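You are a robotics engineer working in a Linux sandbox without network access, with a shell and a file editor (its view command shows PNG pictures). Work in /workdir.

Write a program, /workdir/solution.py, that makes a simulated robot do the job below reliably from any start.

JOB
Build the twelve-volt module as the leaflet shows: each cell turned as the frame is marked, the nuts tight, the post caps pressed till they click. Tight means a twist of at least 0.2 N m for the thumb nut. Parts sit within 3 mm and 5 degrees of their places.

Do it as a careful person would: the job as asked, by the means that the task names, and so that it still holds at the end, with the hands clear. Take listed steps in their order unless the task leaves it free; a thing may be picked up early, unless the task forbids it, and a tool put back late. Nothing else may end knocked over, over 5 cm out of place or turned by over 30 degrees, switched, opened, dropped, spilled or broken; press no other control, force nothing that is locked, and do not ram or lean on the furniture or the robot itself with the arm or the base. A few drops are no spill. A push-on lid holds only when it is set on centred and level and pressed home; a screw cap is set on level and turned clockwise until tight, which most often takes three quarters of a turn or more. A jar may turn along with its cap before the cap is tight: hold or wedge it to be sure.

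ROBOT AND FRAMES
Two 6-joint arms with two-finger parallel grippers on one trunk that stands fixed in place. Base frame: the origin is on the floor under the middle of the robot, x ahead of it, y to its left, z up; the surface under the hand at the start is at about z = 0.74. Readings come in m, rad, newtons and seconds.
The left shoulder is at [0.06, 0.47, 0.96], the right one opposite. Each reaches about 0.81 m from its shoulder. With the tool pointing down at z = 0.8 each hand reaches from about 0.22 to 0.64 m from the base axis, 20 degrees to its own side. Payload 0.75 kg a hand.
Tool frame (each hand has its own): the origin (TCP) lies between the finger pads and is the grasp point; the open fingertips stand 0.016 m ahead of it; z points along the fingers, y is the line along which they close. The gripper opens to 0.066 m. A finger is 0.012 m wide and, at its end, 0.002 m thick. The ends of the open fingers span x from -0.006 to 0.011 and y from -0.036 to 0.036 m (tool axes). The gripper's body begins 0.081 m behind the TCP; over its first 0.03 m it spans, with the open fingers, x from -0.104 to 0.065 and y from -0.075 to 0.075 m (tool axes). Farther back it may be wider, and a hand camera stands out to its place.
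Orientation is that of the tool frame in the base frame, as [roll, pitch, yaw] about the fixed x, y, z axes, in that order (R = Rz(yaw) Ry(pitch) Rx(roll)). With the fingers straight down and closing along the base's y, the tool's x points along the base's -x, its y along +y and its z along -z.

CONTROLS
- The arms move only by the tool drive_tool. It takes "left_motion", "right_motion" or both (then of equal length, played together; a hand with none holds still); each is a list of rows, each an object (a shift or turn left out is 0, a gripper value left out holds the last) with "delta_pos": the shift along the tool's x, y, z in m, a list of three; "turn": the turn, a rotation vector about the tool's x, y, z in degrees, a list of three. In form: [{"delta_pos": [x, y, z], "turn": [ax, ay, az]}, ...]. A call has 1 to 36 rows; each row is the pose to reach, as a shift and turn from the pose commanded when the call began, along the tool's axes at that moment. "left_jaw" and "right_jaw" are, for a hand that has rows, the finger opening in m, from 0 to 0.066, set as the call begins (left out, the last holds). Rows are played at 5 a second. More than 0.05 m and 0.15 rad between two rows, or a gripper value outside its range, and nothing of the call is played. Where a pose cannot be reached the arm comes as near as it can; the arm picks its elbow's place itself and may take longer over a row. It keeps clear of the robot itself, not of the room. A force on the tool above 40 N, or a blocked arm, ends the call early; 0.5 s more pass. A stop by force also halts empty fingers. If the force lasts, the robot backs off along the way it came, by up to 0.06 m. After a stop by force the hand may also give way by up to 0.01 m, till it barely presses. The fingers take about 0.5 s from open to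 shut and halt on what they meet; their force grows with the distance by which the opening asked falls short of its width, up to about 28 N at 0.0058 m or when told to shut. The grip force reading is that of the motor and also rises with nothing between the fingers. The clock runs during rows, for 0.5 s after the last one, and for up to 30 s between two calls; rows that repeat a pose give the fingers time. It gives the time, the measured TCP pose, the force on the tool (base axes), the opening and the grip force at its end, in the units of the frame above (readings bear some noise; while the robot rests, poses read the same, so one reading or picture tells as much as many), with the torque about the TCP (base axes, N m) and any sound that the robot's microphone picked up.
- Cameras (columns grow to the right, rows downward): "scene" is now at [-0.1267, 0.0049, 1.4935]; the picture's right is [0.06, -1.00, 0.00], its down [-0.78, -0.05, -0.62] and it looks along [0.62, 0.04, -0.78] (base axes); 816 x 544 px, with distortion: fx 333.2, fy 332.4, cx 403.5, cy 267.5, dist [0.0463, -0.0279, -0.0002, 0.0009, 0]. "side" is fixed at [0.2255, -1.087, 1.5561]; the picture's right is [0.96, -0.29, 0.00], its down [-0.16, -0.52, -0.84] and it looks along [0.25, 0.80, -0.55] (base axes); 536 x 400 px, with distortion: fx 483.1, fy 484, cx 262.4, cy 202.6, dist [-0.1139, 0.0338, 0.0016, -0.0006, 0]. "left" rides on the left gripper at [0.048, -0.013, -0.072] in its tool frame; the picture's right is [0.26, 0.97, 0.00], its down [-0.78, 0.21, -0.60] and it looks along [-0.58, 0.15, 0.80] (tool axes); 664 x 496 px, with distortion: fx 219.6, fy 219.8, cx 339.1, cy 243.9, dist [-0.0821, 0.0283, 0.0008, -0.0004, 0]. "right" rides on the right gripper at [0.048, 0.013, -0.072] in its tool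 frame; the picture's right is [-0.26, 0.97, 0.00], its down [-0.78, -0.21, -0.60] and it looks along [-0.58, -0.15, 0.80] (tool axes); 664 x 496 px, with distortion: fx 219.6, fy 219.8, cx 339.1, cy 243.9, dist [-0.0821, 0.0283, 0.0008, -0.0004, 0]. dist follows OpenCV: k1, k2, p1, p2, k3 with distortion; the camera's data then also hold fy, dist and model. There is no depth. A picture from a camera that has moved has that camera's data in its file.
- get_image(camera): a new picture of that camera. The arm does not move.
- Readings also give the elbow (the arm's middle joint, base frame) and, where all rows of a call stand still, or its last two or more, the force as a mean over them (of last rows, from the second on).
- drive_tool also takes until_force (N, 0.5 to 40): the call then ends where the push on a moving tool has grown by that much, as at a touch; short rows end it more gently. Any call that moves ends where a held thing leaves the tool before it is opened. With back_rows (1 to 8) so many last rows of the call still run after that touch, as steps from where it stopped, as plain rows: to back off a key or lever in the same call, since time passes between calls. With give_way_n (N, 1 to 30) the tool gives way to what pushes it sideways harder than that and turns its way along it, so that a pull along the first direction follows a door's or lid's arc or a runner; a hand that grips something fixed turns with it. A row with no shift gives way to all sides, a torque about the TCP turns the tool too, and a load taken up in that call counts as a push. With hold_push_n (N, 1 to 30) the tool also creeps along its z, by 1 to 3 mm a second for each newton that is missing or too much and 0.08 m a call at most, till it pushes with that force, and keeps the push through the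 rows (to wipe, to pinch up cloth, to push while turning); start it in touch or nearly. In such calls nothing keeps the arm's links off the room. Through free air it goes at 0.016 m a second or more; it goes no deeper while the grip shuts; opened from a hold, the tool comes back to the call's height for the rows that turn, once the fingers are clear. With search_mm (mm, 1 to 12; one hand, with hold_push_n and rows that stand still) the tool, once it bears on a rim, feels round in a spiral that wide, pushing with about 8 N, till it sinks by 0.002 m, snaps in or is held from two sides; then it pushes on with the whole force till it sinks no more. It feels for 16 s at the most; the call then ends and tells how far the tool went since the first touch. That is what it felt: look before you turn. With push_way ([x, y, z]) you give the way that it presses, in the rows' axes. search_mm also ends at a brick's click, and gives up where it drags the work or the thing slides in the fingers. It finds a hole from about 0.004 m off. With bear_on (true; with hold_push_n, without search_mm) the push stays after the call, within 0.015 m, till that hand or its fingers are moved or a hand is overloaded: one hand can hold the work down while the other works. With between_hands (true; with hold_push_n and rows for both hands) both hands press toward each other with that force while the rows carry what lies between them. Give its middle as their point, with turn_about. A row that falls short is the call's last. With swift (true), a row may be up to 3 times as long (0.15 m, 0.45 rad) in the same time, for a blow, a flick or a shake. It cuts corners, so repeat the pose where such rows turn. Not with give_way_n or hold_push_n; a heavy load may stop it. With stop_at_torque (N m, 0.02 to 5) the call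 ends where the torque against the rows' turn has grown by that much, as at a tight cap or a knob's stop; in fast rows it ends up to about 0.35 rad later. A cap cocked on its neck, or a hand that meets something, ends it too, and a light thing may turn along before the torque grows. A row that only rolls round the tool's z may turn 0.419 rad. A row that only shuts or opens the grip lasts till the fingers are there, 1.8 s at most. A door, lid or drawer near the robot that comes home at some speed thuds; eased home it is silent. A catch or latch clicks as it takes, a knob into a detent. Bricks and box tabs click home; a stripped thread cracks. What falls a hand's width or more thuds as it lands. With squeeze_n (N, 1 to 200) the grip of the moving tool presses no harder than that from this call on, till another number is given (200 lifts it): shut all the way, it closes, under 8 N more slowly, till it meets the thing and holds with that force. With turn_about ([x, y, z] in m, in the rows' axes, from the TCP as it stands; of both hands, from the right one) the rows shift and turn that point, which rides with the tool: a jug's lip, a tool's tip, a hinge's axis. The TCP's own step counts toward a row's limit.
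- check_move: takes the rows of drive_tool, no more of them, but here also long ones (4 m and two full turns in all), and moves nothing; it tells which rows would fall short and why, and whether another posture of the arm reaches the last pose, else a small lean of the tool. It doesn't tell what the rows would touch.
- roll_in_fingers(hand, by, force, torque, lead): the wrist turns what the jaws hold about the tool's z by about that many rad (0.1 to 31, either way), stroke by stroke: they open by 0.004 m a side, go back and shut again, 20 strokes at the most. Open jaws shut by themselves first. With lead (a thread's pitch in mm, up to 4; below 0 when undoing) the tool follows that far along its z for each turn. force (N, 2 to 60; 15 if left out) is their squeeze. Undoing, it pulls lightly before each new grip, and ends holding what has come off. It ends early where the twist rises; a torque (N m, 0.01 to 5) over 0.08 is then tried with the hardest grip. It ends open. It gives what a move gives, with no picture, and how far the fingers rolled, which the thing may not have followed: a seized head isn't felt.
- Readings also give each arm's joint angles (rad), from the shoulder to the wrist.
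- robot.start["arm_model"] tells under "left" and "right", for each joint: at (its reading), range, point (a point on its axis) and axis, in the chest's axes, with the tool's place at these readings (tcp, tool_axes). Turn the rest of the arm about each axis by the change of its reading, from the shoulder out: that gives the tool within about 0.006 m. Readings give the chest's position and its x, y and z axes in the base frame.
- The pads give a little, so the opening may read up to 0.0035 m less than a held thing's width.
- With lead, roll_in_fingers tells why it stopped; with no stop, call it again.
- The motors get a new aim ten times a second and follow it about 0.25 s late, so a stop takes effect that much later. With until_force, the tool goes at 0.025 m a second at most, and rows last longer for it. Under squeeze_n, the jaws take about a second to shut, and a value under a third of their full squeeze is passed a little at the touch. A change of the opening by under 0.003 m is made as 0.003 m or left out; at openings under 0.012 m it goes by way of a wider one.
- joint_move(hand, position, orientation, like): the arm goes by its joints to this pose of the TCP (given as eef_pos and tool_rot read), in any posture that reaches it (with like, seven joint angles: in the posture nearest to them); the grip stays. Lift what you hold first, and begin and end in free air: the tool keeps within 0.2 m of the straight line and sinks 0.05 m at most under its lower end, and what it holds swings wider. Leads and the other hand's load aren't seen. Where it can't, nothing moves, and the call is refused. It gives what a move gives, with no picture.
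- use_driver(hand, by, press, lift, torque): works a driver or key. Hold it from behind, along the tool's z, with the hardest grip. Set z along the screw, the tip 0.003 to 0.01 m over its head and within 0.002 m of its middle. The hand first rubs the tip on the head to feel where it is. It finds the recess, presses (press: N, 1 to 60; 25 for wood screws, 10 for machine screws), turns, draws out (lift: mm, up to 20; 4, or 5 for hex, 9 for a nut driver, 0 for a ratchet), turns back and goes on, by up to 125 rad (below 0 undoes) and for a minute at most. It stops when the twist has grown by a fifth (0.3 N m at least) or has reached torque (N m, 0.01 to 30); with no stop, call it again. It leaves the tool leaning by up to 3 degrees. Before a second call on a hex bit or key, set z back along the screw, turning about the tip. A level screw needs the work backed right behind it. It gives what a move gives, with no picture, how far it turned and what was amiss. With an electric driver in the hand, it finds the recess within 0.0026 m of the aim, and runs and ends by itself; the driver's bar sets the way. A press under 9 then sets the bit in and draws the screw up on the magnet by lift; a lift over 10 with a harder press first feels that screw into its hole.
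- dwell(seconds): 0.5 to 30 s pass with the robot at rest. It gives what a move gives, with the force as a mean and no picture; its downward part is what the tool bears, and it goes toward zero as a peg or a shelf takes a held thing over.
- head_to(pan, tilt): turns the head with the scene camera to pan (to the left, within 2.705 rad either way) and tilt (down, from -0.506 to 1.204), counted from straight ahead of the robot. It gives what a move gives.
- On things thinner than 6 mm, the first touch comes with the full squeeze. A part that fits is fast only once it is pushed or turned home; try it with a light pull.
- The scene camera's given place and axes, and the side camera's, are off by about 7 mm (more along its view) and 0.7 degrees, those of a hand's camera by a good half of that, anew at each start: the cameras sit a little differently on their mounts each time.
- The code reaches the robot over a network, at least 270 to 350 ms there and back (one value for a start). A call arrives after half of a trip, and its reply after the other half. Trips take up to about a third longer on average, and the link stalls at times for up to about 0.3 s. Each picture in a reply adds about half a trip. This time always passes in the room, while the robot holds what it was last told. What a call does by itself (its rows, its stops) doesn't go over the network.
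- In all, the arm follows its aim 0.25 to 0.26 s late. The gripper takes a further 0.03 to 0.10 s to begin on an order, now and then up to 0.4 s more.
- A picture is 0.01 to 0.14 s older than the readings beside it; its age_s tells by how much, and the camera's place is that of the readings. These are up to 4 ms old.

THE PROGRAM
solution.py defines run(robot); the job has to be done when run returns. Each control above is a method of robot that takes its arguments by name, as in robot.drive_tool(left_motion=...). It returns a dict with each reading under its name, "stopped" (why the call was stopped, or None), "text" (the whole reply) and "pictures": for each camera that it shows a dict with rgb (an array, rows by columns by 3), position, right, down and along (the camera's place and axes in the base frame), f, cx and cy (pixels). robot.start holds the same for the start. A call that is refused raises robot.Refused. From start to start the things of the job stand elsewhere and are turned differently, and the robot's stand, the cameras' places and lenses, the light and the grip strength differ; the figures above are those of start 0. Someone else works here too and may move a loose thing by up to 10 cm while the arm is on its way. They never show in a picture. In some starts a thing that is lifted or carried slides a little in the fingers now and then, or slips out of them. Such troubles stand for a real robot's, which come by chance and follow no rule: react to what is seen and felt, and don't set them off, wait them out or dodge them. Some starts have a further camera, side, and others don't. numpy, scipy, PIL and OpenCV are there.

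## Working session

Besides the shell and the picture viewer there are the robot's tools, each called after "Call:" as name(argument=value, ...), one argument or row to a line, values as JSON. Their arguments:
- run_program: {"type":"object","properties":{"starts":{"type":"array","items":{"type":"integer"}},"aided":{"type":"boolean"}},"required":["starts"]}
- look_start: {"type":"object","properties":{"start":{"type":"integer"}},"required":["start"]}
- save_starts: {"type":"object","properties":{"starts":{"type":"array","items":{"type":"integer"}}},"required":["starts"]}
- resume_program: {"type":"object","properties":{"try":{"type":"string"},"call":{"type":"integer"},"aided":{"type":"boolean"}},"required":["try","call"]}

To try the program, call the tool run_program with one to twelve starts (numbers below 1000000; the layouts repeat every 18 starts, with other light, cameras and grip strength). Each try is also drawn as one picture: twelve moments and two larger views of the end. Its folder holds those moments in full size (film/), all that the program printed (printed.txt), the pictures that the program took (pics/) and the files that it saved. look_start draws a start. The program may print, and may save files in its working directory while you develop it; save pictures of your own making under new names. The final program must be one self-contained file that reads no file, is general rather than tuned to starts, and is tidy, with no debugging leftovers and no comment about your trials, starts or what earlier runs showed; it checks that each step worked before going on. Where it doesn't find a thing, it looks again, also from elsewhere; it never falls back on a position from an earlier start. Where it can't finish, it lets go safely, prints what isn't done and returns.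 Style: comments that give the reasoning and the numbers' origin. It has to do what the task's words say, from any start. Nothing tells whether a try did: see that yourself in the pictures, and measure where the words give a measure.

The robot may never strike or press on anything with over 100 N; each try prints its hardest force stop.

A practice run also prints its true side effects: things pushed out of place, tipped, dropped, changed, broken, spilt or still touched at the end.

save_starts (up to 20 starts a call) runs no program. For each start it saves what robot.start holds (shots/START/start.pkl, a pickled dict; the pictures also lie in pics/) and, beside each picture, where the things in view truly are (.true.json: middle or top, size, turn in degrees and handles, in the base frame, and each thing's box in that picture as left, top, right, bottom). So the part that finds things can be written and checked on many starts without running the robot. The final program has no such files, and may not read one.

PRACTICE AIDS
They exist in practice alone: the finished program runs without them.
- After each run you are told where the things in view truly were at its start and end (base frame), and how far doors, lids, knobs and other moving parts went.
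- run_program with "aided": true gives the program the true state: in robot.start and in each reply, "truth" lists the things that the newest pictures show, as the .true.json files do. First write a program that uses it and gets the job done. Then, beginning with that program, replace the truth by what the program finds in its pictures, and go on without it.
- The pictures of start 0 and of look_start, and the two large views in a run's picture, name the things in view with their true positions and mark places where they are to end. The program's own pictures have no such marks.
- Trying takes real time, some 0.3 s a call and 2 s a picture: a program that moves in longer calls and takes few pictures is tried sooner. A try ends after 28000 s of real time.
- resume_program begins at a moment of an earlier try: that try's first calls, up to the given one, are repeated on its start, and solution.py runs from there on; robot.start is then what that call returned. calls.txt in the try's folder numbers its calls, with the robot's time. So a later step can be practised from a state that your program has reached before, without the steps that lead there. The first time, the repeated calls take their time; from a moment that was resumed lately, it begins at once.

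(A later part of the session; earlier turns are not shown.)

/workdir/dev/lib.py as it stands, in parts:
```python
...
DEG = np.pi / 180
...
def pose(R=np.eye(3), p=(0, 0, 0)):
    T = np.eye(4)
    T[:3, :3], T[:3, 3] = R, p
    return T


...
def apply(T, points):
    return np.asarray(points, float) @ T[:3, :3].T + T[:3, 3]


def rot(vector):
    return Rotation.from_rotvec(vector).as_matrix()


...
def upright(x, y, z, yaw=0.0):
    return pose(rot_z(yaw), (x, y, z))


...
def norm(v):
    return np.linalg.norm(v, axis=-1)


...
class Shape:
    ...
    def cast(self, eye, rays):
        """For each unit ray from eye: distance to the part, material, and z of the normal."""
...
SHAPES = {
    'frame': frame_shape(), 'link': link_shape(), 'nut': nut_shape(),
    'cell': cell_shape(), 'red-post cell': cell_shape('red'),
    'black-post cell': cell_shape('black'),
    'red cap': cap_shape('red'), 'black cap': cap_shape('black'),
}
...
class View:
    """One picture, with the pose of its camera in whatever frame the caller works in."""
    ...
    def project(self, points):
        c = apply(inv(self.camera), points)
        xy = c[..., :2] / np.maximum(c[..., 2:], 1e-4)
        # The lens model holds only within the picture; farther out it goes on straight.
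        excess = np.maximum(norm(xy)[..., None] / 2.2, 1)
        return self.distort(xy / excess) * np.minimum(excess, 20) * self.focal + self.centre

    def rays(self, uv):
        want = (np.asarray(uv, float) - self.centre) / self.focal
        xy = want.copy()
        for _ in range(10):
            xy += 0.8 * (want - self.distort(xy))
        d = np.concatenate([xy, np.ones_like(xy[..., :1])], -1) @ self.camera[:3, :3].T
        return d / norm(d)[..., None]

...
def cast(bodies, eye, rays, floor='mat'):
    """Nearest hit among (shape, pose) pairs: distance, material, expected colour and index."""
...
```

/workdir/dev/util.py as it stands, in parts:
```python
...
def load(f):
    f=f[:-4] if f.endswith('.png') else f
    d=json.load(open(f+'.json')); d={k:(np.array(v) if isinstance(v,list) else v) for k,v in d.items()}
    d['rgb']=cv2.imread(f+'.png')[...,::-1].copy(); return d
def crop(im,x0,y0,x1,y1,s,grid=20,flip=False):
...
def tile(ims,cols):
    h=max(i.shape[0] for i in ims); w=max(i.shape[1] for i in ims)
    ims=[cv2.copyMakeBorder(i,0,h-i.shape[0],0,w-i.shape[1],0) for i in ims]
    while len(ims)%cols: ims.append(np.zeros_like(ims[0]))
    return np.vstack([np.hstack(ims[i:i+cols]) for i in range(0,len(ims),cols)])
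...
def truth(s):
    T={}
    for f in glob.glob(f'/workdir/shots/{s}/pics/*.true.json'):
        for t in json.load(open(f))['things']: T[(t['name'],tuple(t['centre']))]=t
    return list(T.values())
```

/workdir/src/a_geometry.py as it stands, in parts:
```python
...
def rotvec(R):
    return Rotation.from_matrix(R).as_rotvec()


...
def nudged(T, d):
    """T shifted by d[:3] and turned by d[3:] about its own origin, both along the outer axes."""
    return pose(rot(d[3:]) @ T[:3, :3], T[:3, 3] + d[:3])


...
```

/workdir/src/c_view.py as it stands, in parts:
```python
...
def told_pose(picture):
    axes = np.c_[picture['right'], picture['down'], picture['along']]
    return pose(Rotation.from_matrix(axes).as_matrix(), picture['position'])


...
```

View /workdir/start0/pics/000_scene.png

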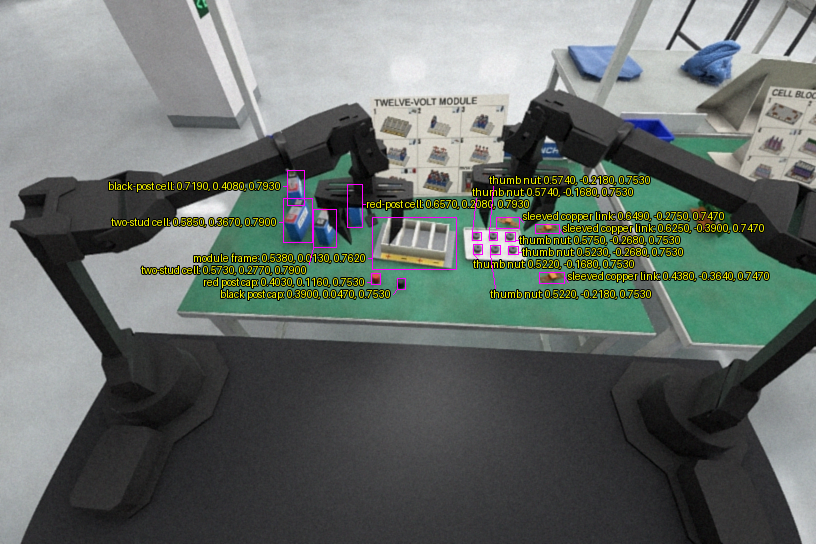

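```bash
cd /workdir && cat solution.py && cd dev && python3 -c "
from util import *
for t in truth(0): print({k:v for k,v in t.items() if k!='box'})
"; cat ../summ.py
```

```text
import numpy as np, cv2, pickle, time
from scipy.spatial.transform import Rotation as Rot

def rpy(r): return Rot.from_euler('xyz', r).as_matrix()
def down(yaw=0.0, pitch=0.0):
    # yaw: deg about base z; pitch: deg, fingers lean forward
    R0=np.diag([-1.,1.,-1.])
    return Rot.from_euler('z',yaw,degrees=True).as_matrix()@Rot.from_euler('y',-pitch,degrees=True).as_matrix()@R0
class Arm:
    def __init__(s, robot, name):
        s.robot=robot; s.n=name; s.last=robot.start
        s.p=np.array(robot.start[name+'_eef_pos']); s.R=rpy(robot.start[name+'_tool_rot'])
    def rows(s,p,R,step=0.04,ang=0.13):
        d=s.R.T@(np.array(p)-s.p); rv=Rot.from_matrix(s.R.T@R).as_rotvec()
        n=int(max(1,np.ceil(np.linalg.norm(d)/step),np.ceil(np.linalg.norm(rv)/ang)))
        return [dict(delta_pos=(d*k/n).tolist(),turn=np.degrees(rv*k/n).tolist()) for k in range(1,n+1)]
    def go(s,p,R=None,jaw=None,step=0.04,hold=0,**kw):
        R=s.R if R is None else R
        rows=s.rows(p,R,step); rows+= [rows[-1]]*hold
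        a={s.n+'_motion':rows}
        if jaw is not None: a[s.n+'_jaw']=jaw
        r=s.robot.drive_tool(**a,**kw)
        s.p=np.array(p,float); s.R=R; s.last=r
        return r
UP,FORE,HAND,OFF=np.hypot(.3,.0595),.3,.1998,np.arctan2(.0595,.3)
def sh(n): return np.array([.06,.47 if n=='left' else -.47,.96])
def wrist_r(n,p,R): return np.linalg.norm(np.array(p)-HAND*R[:,2]-sh(n))
def tr(r,name): return [t for t in r['truth'] if name in t['name']]
def mk(robot):
    L=Arm(robot,'left'); R=Arm(robot,'right')
    def go(A,p,yaw,pitch,pic=True,what='frame',hold=2,**kw):
        Q=down(yaw,pitch); w=wrist_r(A.n,p,Q)
        if w>0.6: print('skip',p,w); return
        r=A.go(p,Q,hold=hold,**kw)
        print(A.n,np.round(p,4),'w %.3f'%w,r[A.n+'_eef_pos'],r[A.n+'_tool_rot'],'F',r[A.n+'_force'],r[A.n+'_moment'],r[A.n+'_width'],r['stopped'],r['time'])
        if pic:
            r2=robot.get_image(camera=A.n if pic is True else pic); print('   ',[(t['centre'],t['yaw'],t['tilt']) for t in tr(r2,what)])
        return r
    return L,R,go
def Rz(a): c,s=np.cos(a),np.sin(a); return np.array([[c,-s,0],[s,c,0],[0,0,1.]])
def Ry(a): c,s=np.cos(a),np.sin(a); return np.array([[c,0,s],[0,1,0],[-s,0,c]])
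def fk(n,q):
    # q: 6 joints with all vertical axes counted about +z
    A=Rz(q[0])@Ry(q[1]); B=A@Ry(q[2]); R=B@Rz(q[3])@Ry(q[4])@Rz(q[5])
    return sh(n)+A@[.0595,0,.3]+B@[0,0,.3]+HAND*R[:,2],R
def ik(n,p,R):
    w=np.array(p)-HAND*R[:,2]-sh(n); q0=np.arctan2(w[1],w[0]); r=np.hypot(w[0],w[1]); d=np.linalg.norm(w)
    e=np.arccos(np.clip((d*d-UP*UP-FORE*FORE)/(2*UP*FORE),-1,1))
    q1=np.arctan2(r,w[2])-np.arctan2(FORE*np.sin(e),UP+FORE*np.cos(e))-OFF; q2=e+OFF
    M=(Rz(q0)@Ry(q1+q2)).T@R
    return np.array([q0,q1,q2,np.arctan2(M[1,2],M[0,2]),np.arccos(np.clip(M[2,2],-1,1)),np.arctan2(M[2,1],-M[2,0])])
def qread(n,r):
    q=np.array(r[n+'_joint angles'])[[0,1,3,4,5,6]]
    return q*([-1,1,1,-1,1,-1] if n=='left' else 1)
def run(robot):
    L,R,go=mk(robot); log=[]
    F=tr(robot.start,'frame')[0]['centre']
    def snap(cam,tag):
        r=robot.get_image(camera=cam); log.append((tag,cam,{k:v for k,v in r.items() if k not in('pictures',)},{k:v for k,v in r['pictures'][cam].items() if k!='rgb'},last[0]))
    last=[None]
    def mv(A,p,yaw,pitch,**k):
        Q=down(yaw,pitch)
        if wrist_r(A.n,p,Q)>.595: return False
        r=A.go(p,Q,**k); last[0]={k:v for k,v in r.items() if k not in('pictures','truth')}
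        if 'short' in r['text'] or r['stopped']: print(p,yaw,pitch,r['text'])
        return True
    mv(L,[.25,.55,1.05],0,0); mv(R,[.25,-.55,1.05],0,0)
    robot.head_to(pan=0,tilt=0.87); snap('scene','survey')
    for A,s in((L,1),(R,-1)):
        for x,y,z,yaw,pitch in[(.33,.1,.92,-20,0),(.42,.05,.89,-10,0),(.42,.08,.88,20,0),(.46,.14,.92,-75,0),(.52,.08,.90,-40,25),(.54,.03,.88,-15,45),(.36,-.03,.88,0,20),(.32,.3,.93,-50,0)]:
            if mv(A,[x,s*y,z],s*yaw,pitch): snap(A.n,'frame')
        mv(A,[.42,s*.35,.93],0,-20)
        for j in(.066,.045,.034,.024,.016,0):
            mv(A,[.42,s*.35,.93],0,-20,jaw=j,hold=2); snap(A.n,'jaw')
        mv(A,[.25,s*.55,1.05],0,0,jaw=.066)
    pickle.dump(log,open('log.pkl','wb'))
{'name': 'module frame', 'centre': [0.538, 0.013, 0.762], 'size': [0.23, 0.146, 0.045], 'yaw': -97.0, 'tilt': 0, 'foot_top_z': [0.74, 0.785]}
{'name': 'red-post cell', 'centre': [0.657, 0.208, 0.793], 'size': [0.034, 0.1, 0.107], 'yaw': -78.0, 'tilt': 0, 'foot_top_z': [0.74, 0.847]}
{'name': 'two-stud cell', 'centre': [0.573, 0.277, 0.79], 'size': [0.034, 0.1, 0.1], 'yaw': 82.0, 'tilt': 0, 'foot_top_z': [0.74, 0.839]}
{'name': 'two-stud cell', 'centre': [0.585, 0.367, 0.79], 'size': [0.034, 0.1, 0.1], 'yaw': -96.0, 'tilt': 0, 'foot_top_z': [0.74, 0.839]}
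{'name': 'black-post cell', 'centre': [0.719, 0.408, 0.793], 'size': [0.034, 0.1, 0.107], 'yaw': -74.0, 'tilt': 0, 'foot_top_z': [0.74, 0.847]}
{'name': 'sleeved copper link', 'centre': [0.649, -0.275, 0.747], 'size': [0.066, 0.019, 0.014], 'yaw': -112.0, 'tilt': 0, 'foot_top_z': [0.74, 0.754]}
{'name': 'sleeved copper link', 'centre': [0.625, -0.39, 0.747], 'size': [0.066, 0.019, 0.014], 'yaw': -76.0, 'tilt': 0, 'foot_top_z': [0.74, 0.754]}
{'name': 'sleeved copper link', 'centre': [0.438, -0.364, 0.747], 'size': [0.066, 0.019, 0.014], 'yaw': -71.0, 'tilt': 0, 'foot_top_z': [0.74, 0.754]}
{'name': 'thumb nut', 'centre': [0.522, -0.168, 0.753], 'size': [0.025, 0.024, 0.018], 'yaw': -89.0, 'tilt': 0, 'foot_top_z': [0.744, 0.762]}
{'name': 'thumb nut', 'centre': [0.522, -0.218, 0.753], 'size': [0.025, 0.024, 0.018], 'yaw': -89.0, 'tilt': 0, 'foot_top_z': [0.744, 0.762]}
{'name': 'thumb nut', 'centre': [0.523, -0.268, 0.753], 'size': [0.025, 0.024, 0.018], 'yaw': -89.0, 'tilt': 0, 'foot_top_z': [0.744, 0.762]}
{'name': 'thumb nut', 'centre': [0.574, -0.168, 0.753], 'size': [0.025, 0.024, 0.018], 'yaw': -89.0, 'tilt': 0, 'foot_top_z': [0.744, 0.762]}
{'name': 'thumb nut', 'centre': [0.574, -0.218, 0.753], 'size': [0.025, 0.024, 0.018], 'yaw': -89.0, 'tilt': 0, 'foot_top_z': [0.744, 0.762]}
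{'name': 'thumb nut', 'centre': [0.575, -0.268, 0.753], 'size': [0.025, 0.024, 0.018], 'yaw': -89.0, 'tilt': 0, 'foot_top_z': [0.744, 0.762]}
{'name': 'red post cap', 'centre': [0.403, 0.116, 0.753], 'size': [0.022, 0.022, 0.026], 'yaw': -88.0, 'tilt': 0, 'foot_top_z': [0.74, 0.766]}
{'name': 'black post cap', 'centre': [0.39, 0.047, 0.753], 'size': [0.022, 0.022, 0.026], 'yaw': -106.0, 'tilt': 0, 'foot_top_z': [0.74, 0.766]}
import json,glob,pickle,numpy as np,cv2
for s in range(18):
    T={}
    for f in glob.glob(f'shots/{s}/pics/*.true.json'):
        for t in json.load(open(f))['things']:
            T[(t['name'],tuple(t['centre']))]=t
    d=pickle.load(open(f'shots/{s}/start.pkl','rb'))
    print('start',s,d['left_eef_pos'],d['right_eef_pos'],d['head pan, tilt'],list(d['pictures']))
    short={'module frame':'F','red-post cell':'Cr','two-stud cell':'C','black-post cell':'Cb','sleeved copper link':'L','thumb nut':'n','red post cap':'kr','black post cap':'kb'}
    print('   ',' '.join(f"{short.get(k[0],k[0])}({t['centre'][0]:.2f},{t['centre'][1]:.2f},{t['yaw']:.0f})" for k,t in sorted(T.items())), 'z',set(t['foot_top_z'][0] for t in T.values()), set(tuple(t['size']) for t in T.values()) if s<2 else '')
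ims=[]
for s in range(18):
    im=cv2.imread(f'shots/{s}/pics/000_scene.png')[60:360,160:680]
    cv2.putText(im,str(s),(5,25),0,0.9,(0,0,255),2)
    ims.append(im)
for k in range(2):
    cv2.imwrite(f'pics/all{k}.png',np.vstack([np.hstack(ims[9*k+3*i:9*k+3*i+3]) for i in range(3)]))
```

```bash
cd /workdir/dev && python3 -c "
from util import *; import pickle
log=pickle.load(open('../runs/007_start1/log.pkl','rb'))
fs=sorted(glob.glob('../runs/007_start1/pics/*.png')); print(len(log),len(fs))
for l,f in zip(log,fs[-len(log):]): print(l[0],l[1],f[-14:],l[2][l[1]+'_width'] if l[1]!='scene' else '',l[3]['age_s'] if 'age_s' in l[3] else list(l[3]))
print(log[3][2]['text']); print(log[3][4]['text'])
J=[f for l,f in zip(log,fs[-len(log):]) if l[0]=='jaw' and l[1]=='left']
cv2.imwrite('../pics/m.png',tile([cv2.imread(f) for f in J],3))
"
```

```text
29 33
survey scene /005_scene.png  0.036Traceback (most recent call last):
  File "<string>", line 5, in <module>
    for l,f in zip(log,fs[-len(log):]): print(l[0],l[1],f[-14:],l[2][l[1]+'_width'] if l[1]!='scene' else '',l[3]['age_s'] if 'age_s' in l[3] else list(l[3]))
                                                                ~~~~^^^^^^^^^^^^^^^
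KeyError: 'left_width'
```

View /workdir/pics/m.png

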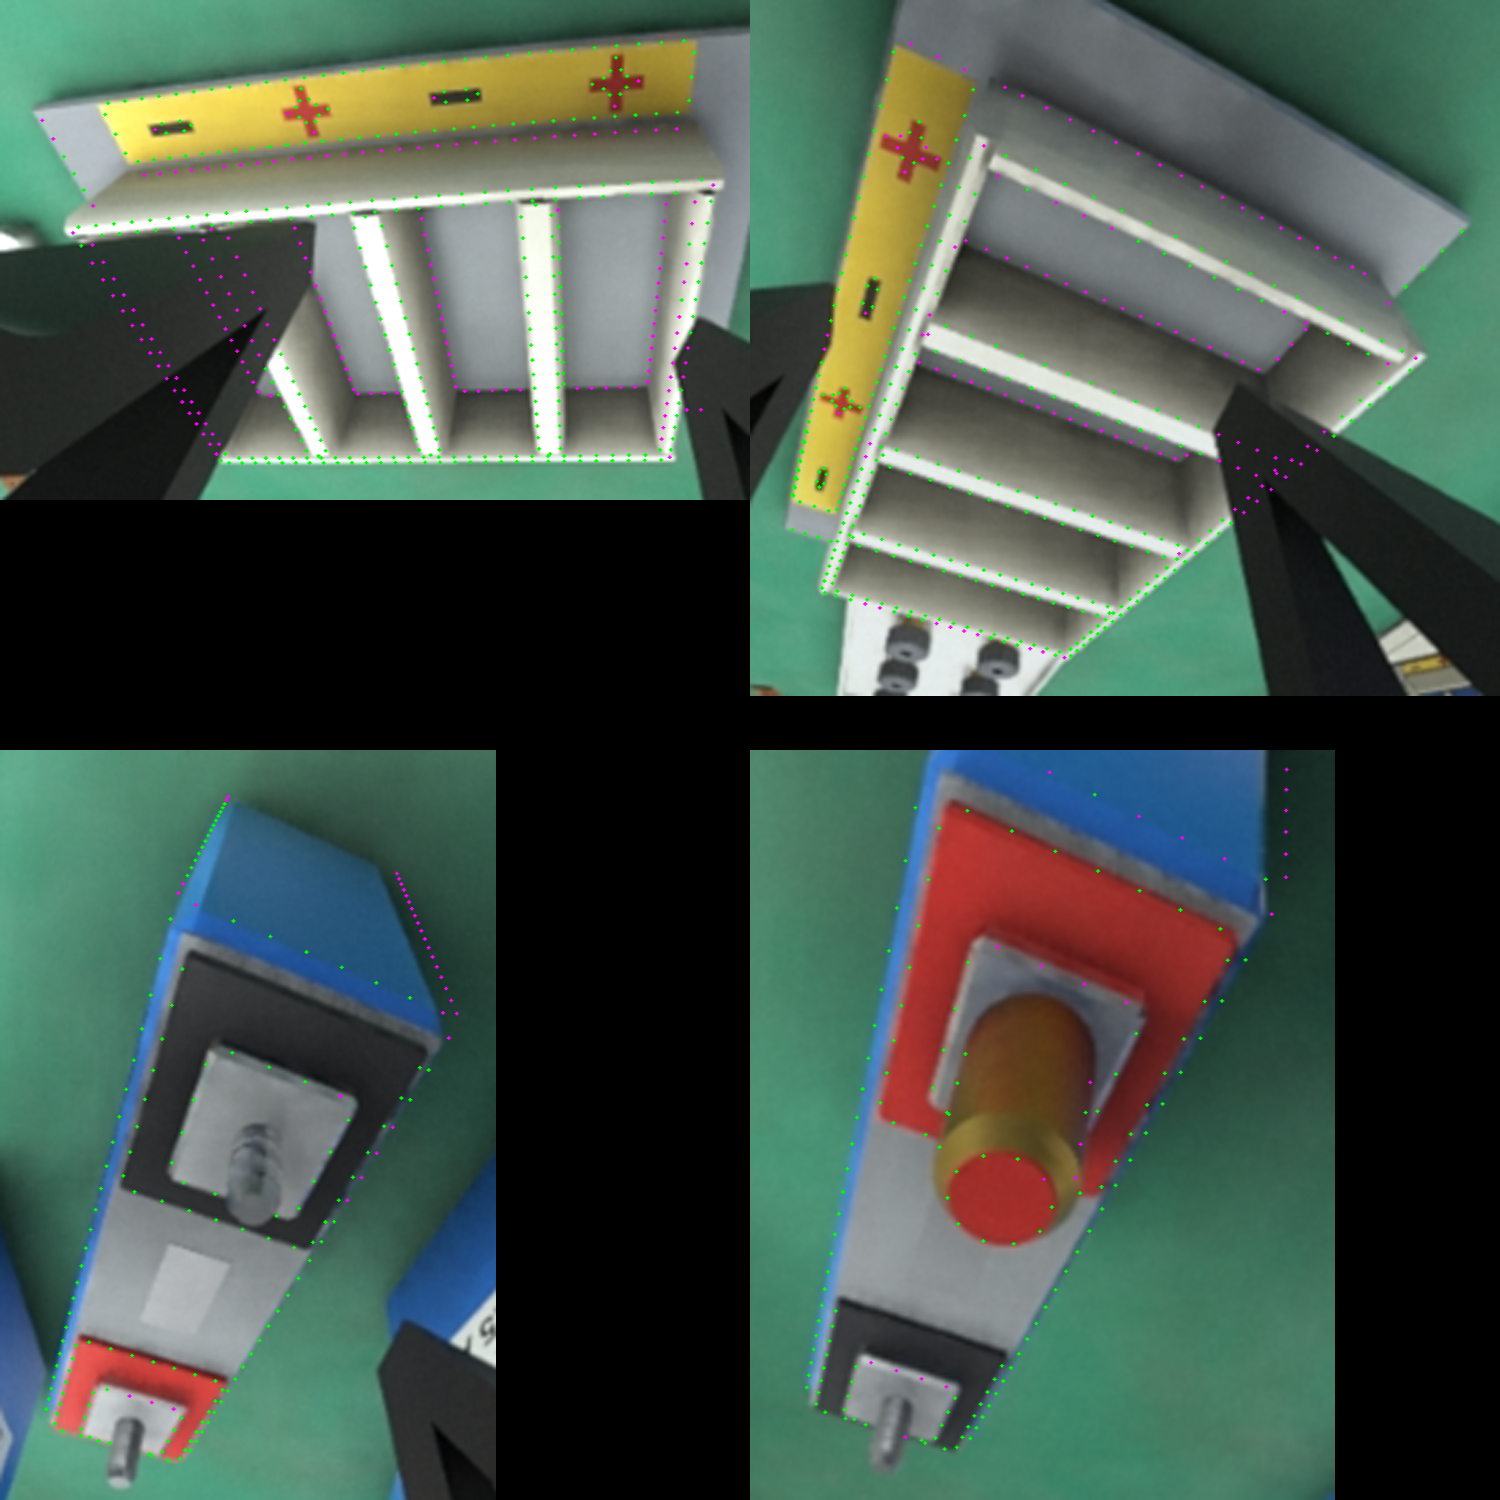

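```bash
cd /workdir/dev && cat > logs.py <<'E'
from util import *; import pickle,re,os
def readlog(run):
    log=pickle.load(open(f'/workdir/runs/{run}/log.pkl','rb'))
    fs=sorted(glob.glob(f'/workdir/runs/{run}/pics/*.png'))[-len(log):]
    out=[]
    for l,f in zip(log,fs):
        p=load(f); out.append(dict(tag=l[0],cam=l[1],reply=l[2],pic=p,drive=l[4],file=f))
    return out
E
python3 -c "
from logs import *
L=readlog('007_start1')
print(L[3]['reply']['text']); print(L[3]['drive']['text']); print({k:v for k,v in L[3]['pic'].items() if k!='rgb'})
J=[l for l in L if l['tag']=='jaw' and l['cam']=='left']
print([l['drive']['left_width'] for l in J])
cv2.imwrite('../pics/m.png',tile([l['pic']['rgb'][...,::-1] for l in J],3))
from lib import *
P='../runs/006_start0/pics/'
E0=rot(np.array([-1.6,1.5,2.1])*DEG)
v=View(load(P+'027_left')); v.camera=pose(E0@v.camera[:3,:3],v.eye+[.003,.002,0])
T=upright(.573,.277,.74,-8*DEG); s=SHAPES['cell']
pts=apply(T,[[-.032,.0087,.0858],[-.032,.0080,.0858],[-.032,.0095,.0858]])
uv=v.project(pts); print(uv, v.project(v.eye+0.1*v.rays(uv)))
print(cast([(s,T)],v.eye,v.rays(uv)),norm(pts-v.eye))
"
```

```text
taken
time: 15.9
left_eef_pos: [0.4182, 0.079, 0.8654]
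left_tool_rot: [3.112, -0.016, -2.801]
left_force: [11.2, -13.3, -2.0]
left_moment: [0.11, 0.18, 0.0]
left_width: 0.0659
left_gripper_force: 0.1
left_joint angles: [0.827, 0.742, 0.0, 1.086, 0.003, 1.347, 1.166]
left_elbow: [0.2271, 0.2881, 1.1411]
right_eef_pos: [0.2491, -0.5519, 1.0452]
right_tool_rot: [3.122, -0.005, 3.14]
right_force: [3.3, -0.6, -1.2]
right_moment: [-0.11, -0.09, -0.02]
right_width: 0.0659
right_gripper_force: 0.1
right_joint angles: [-0.424, -0.499, 0.0, 2.094, 0.014, 1.56, -0.422]
right_elbow: [-0.0229, -0.4321, 1.252]
left joints allow a turn about the tool's z of: [4.189, -1.745]
chest position: [0.0001, -0.0002, 0.9601]
chest axes: [[1.0, 0.0, 0.0], [0.0, 1.0, 0.0], [0.0, 0.0, 1.0]]
head pan, tilt: [0.0, 0.869]
{'position': array([0.3786, 0.0492, 0.9381]), 'right': array([-0.5649,  0.8246,  0.0312]), 'down': array([0.6765, 0.441 , 0.5899]), 'along': array([ 0.4727,  0.3542, -0.807 ]), 'f': 219.6, 'cx': 339.1, 'cy': 243.9, 'fy': 219.8, 'dist': array([-0.0821,  0.0283,  0.0008, -0.0004,  0.    ]), 'model': 'radial', 'age_s': 0.022}
[0.0659, 0.0451, 0.034, 0.0241, 0.0159, 0.0]
[[382.9651 164.2672]
 [381.1673 163.6418]
 [385.0123 164.9807]] [[382.9651 164.2672]
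 [381.1673 163.6418]
 [385.0123 164.9807]]
(array([0.0841, 0.0839, 0.089 ]), array([5, 5, 4]), array([[186.6667,  -1.6   ,   1.6   ],
       [186.6667,  -1.6   ,   1.6   ],
       [ 55.6667,  -0.8   ,   2.8   ]]), array([0, 0, 0])) [0.0841 0.0839 0.0843]
```

View /workdir/pics/m.png

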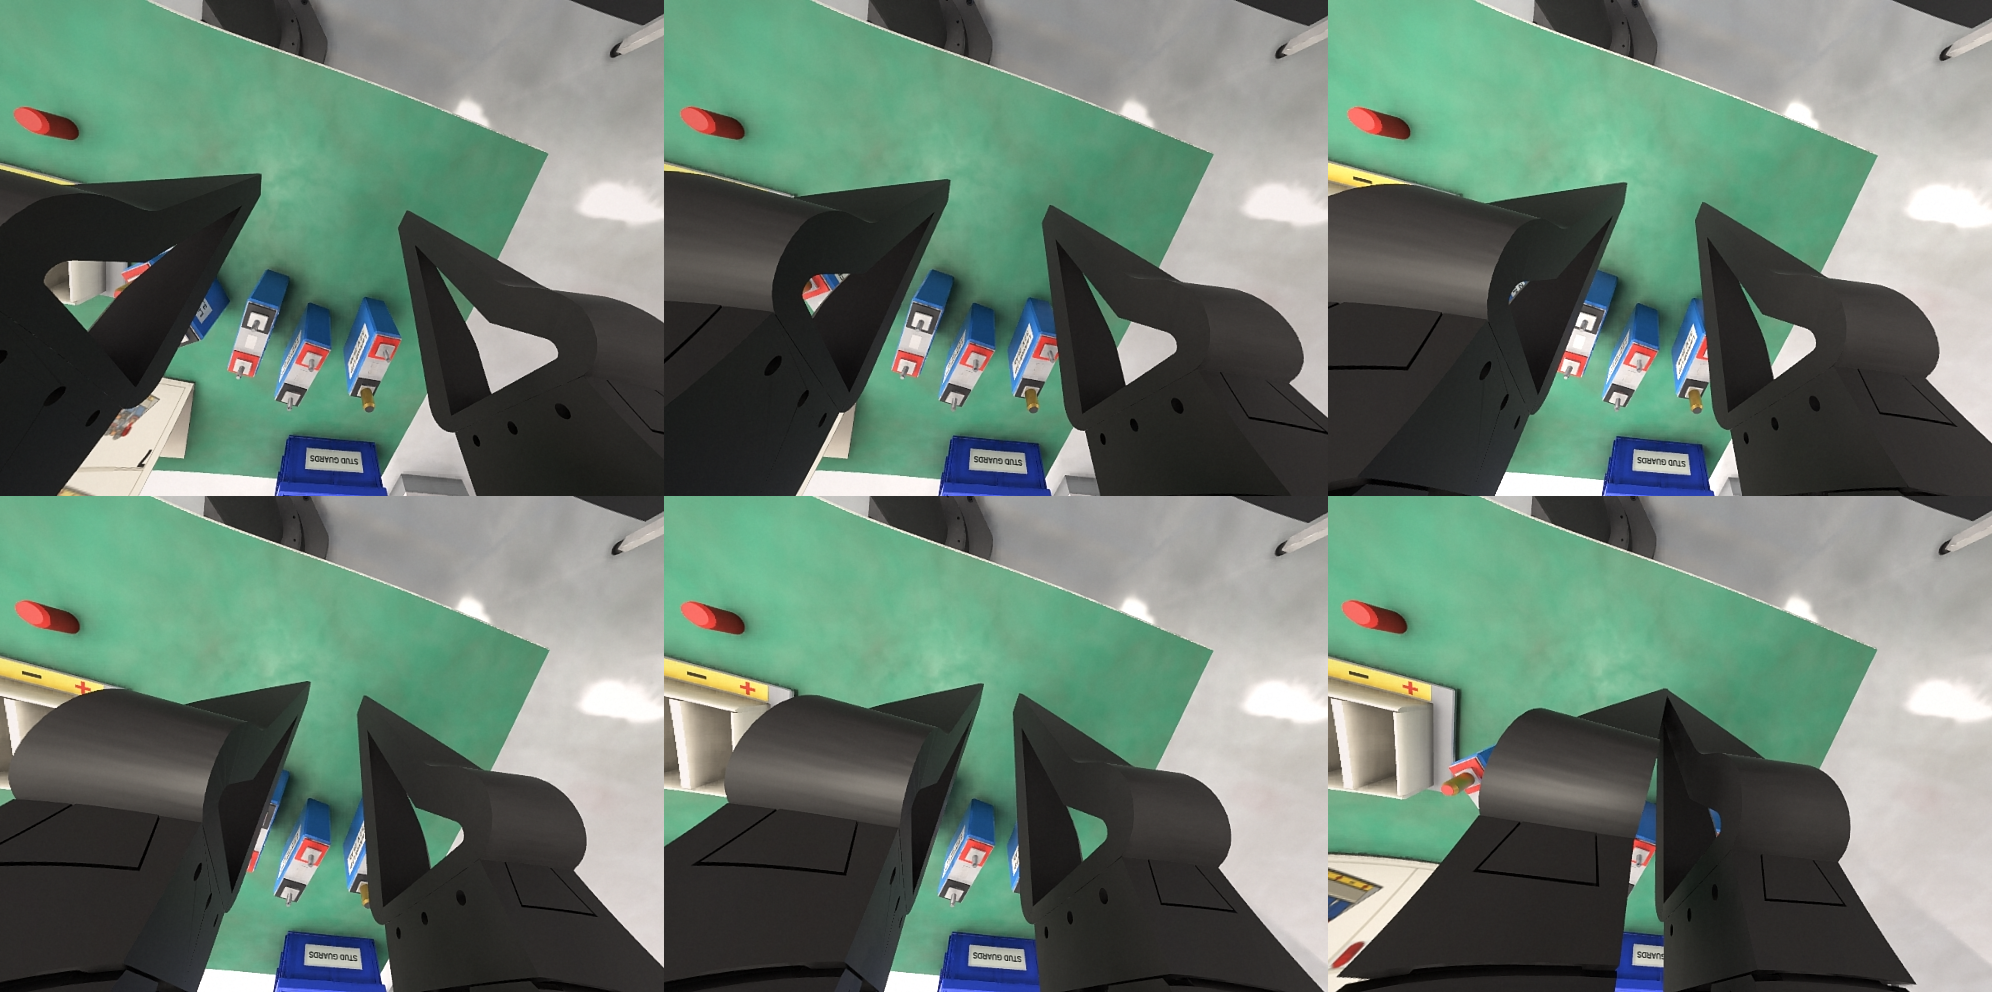

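```bash
cd /workdir/dev && python3 -c "
from logs import *
L=readlog('007_start1')
J=[l for l in L if l['tag']=='jaw' and l['cam']=='left']
g=lambda im:(255*(im/255.)**.55).astype('u1')
cv2.imwrite('../pics/m.png',tile([crop(g(J[k]['pic']['rgb']),0,160,664,496,2.4,grid=20) for k in (0,3)],1))
"
```

```text
(no output)
```

View /workdir/pics/m.png

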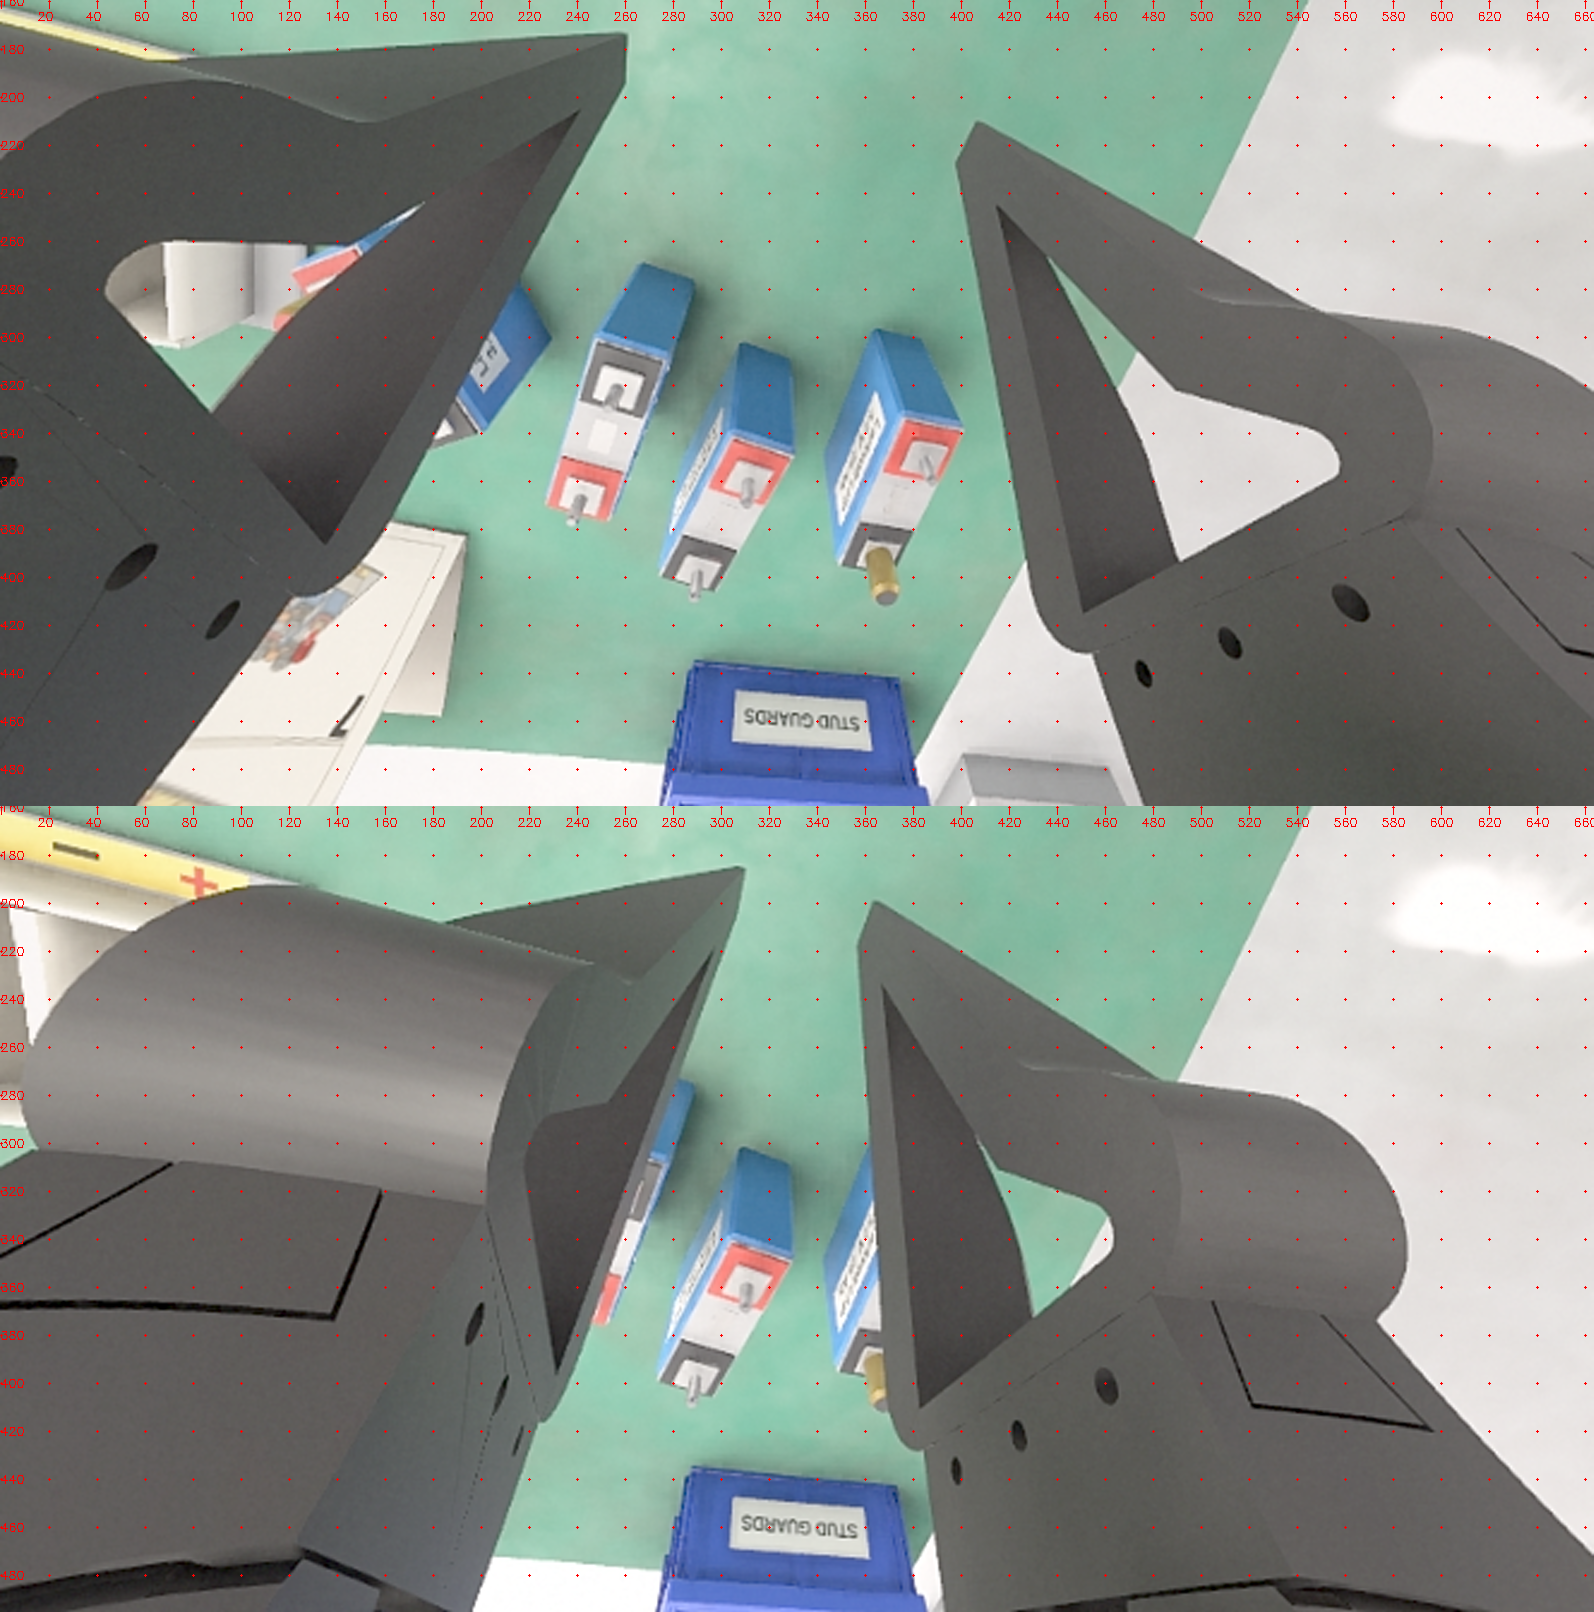

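```bash
cd /workdir/dev && cat > ba_finger.py <<'E'
from logs import *; from lib import *
L=readlog('007_start1')
J=[l for l in L if l['tag']=='jaw' and l['cam']=='left']
d=J[0]['reply']; tool=pose(Rotation.from_euler('xyz',d['left_tool_rot']).as_matrix(),d['left_eef_pos'])
v=View(J[0]['pic']); M0=inv(tool)@v.camera; print(M0)
obs={(0.0659,-1,0):dict(A=(626,33),B=(626,82),apex=(580,110),cb=(326,543),h2=(131,566),h3=(222,620),cc=(365,122)),
(0.0659,1,0):dict(A=(977,122),B=(955,165),apex=(997,205),cb=(1084,612),h1=(1350,603),h2=(1230,643),h3=(1144,673),cc=(1215,303),li=(1410,515)),
(0.0241,-1,806):dict(A=(743,866),B=(739,912),apex=(713,950),cb=(557,1373),h1=(474,1324),h2=(501,1395),h3=(518,1440),cc=(630,982),li=(485,1205),lo=(35,1150),bi=(303,1548),rb=(545,1421)),
(0.0241,1,806):dict(A=(874,900),B=(857,945),apex=(882,986),cb=(920,1408),h1=(1106,1385),h2=(1019,1435),h3=(956,1470),cc=(1035,1067),li=(1157,1295),lo=(1377,1320),bi=(1295,1580),rb=(920,1450))}
names=sorted({n for o in obs.values() for n in o})
def res(x):
    v.camera=nudged(M0,x[:6]); P=x[6:].reshape(-1,3); r=[]
    for (w,s,y0),o in obs.items():
        for n,(X,Y) in o.items():
            p=P[names.index(n)]; r+=list(v.project(np.array([p[0],s*(p[1]+w/2),p[2]]))-[X/2.4-.5,(Y-y0)/2.4+159.5])
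    return np.r_[r,x[:3]/.003,x[3:6]/.007]
s=least_squares(res,np.r_[np.zeros(6),np.tile([0,0,-.02],len(names))],x_scale=.001)
print(s.x[:6]*[1e3,1e3,1e3,57,57,57],np.abs(s.fun).max(),s.fun.std())
for n,p in zip(names,s.x[6:].reshape(-1,3)): print(n,p*1e3)
E
python3 ba_finger.py; python3 -c "
from logs import *
ims=[]
for s in (1,2,3,5,8,13):
  L=readlog(f'007_start{s}')
  for c in ('left','right'):
    J=[l for l in L if l['tag']=='jaw' and l['cam']==c]
    ims.append(crop(J[3]['pic']['rgb'],260,160,420,260,2.4,grid=20))
cv2.imwrite('../pics/m.png',tile(ims,4))
"
```

```text
Traceback (most recent call last):
  File "/workdir/dev/ba_finger.py", line 4, in <module>
    d=J[0]['reply']; tool=pose(Rotation.from_euler('xyz',d['left_tool_rot']).as_matrix(),d['left_eef_pos'])
                                                         ~^^^^^^^^^^^^^^^^^
KeyError: 'left_tool_rot'
```

View /workdir/pics/m.png

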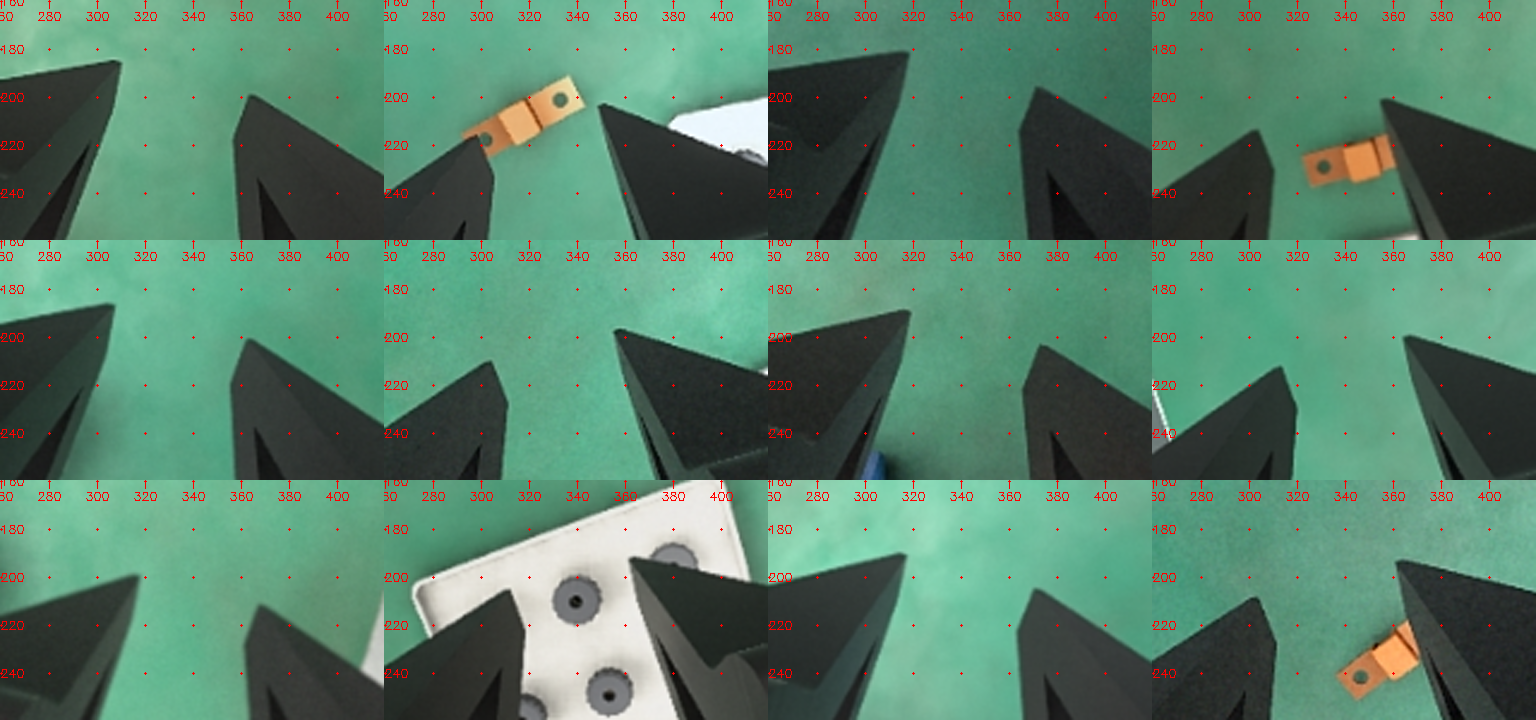

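```bash
cd /workdir/dev && sed -i "s/d=J\[0\]\['reply'\]/d=J[0]['drive']/" ba_finger.py && python3 ba_finger.py; python3 -c "
from logs import *; from lib import *
import pickle
print(list(readlog('007_start1')[3]['reply']))
for s in range(4):
  d=pickle.load(open(f'../shots/{s}/start.pkl','rb'))
  for c in ('left','right'):
    tool=pose(Rotation.from_euler('xyz',d[c+'_tool_rot']).as_matrix(),d[c+'_eef_pos'])
    M=inv(tool)@told_pose(d['pictures'][c]); print(s,c,M[:3,3]*1e3,rotvec(M[:3,:3])/DEG)
"
```

```text
[[ 0.2565 -0.7749 -0.5777  0.0484]
 [ 0.9666  0.2062  0.1525 -0.013 ]
 [ 0.0009 -0.5975  0.8019 -0.0726]
 [ 0.      0.      0.      1.    ]]
[-0.      3.1501 -0.0001 -0.2908 -0.     -0.1965] 2.139893987291714 0.5977134792747502
A [10.1432  0.6379 18.6609]
B [ 1.2079 -0.2423 17.0702]
apex [ 3.8537  2.0738 -0.3835]
bi [ 21.2405   7.6223 -69.8396]
cb [-14.7161   7.1128 -54.2393]
cc [ 22.0148   5.8074 -37.8791]
h1 [ 14.0874   7.988  -60.7066]
h2 [  2.3906   7.7865 -60.7714]
h3 [ -9.4301   7.6504 -60.7603]
li [ 21.8198   7.7378 -57.9355]
lo [ 21.2301  26.7333 -57.7849]
rb [-15.7909   6.9739 -57.8577]
['stopped', 'text', 'taken', 'truth']
0 left [ 48.287  -12.7078 -72.6024] [-31.1245 -24.0111  72.5062]
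0 right [ 48.1028  12.6064 -72.2076] [-25.6559 -33.4148 100.9482]
1 left [ 47.9412 -13.4325 -72.8218] [-31.1671 -23.9348  72.4574]
1 right [ 48.4011  13.0044 -72.6774] [-25.6556 -33.4117 100.7874]
2 left [ 48.6328 -12.9888 -72.7485] [-31.1345 -23.9626  72.404 ]
2 right [ 48.0327  12.8602 -72.3912] [-25.675  -33.3297 100.7026]
3 left [ 48.3582 -13.1491 -72.8025] [-31.1263 -23.9887  72.4924]
3 right [ 48.3314  13.2986 -72.4572] [-25.6367 -33.497  100.8641]
```

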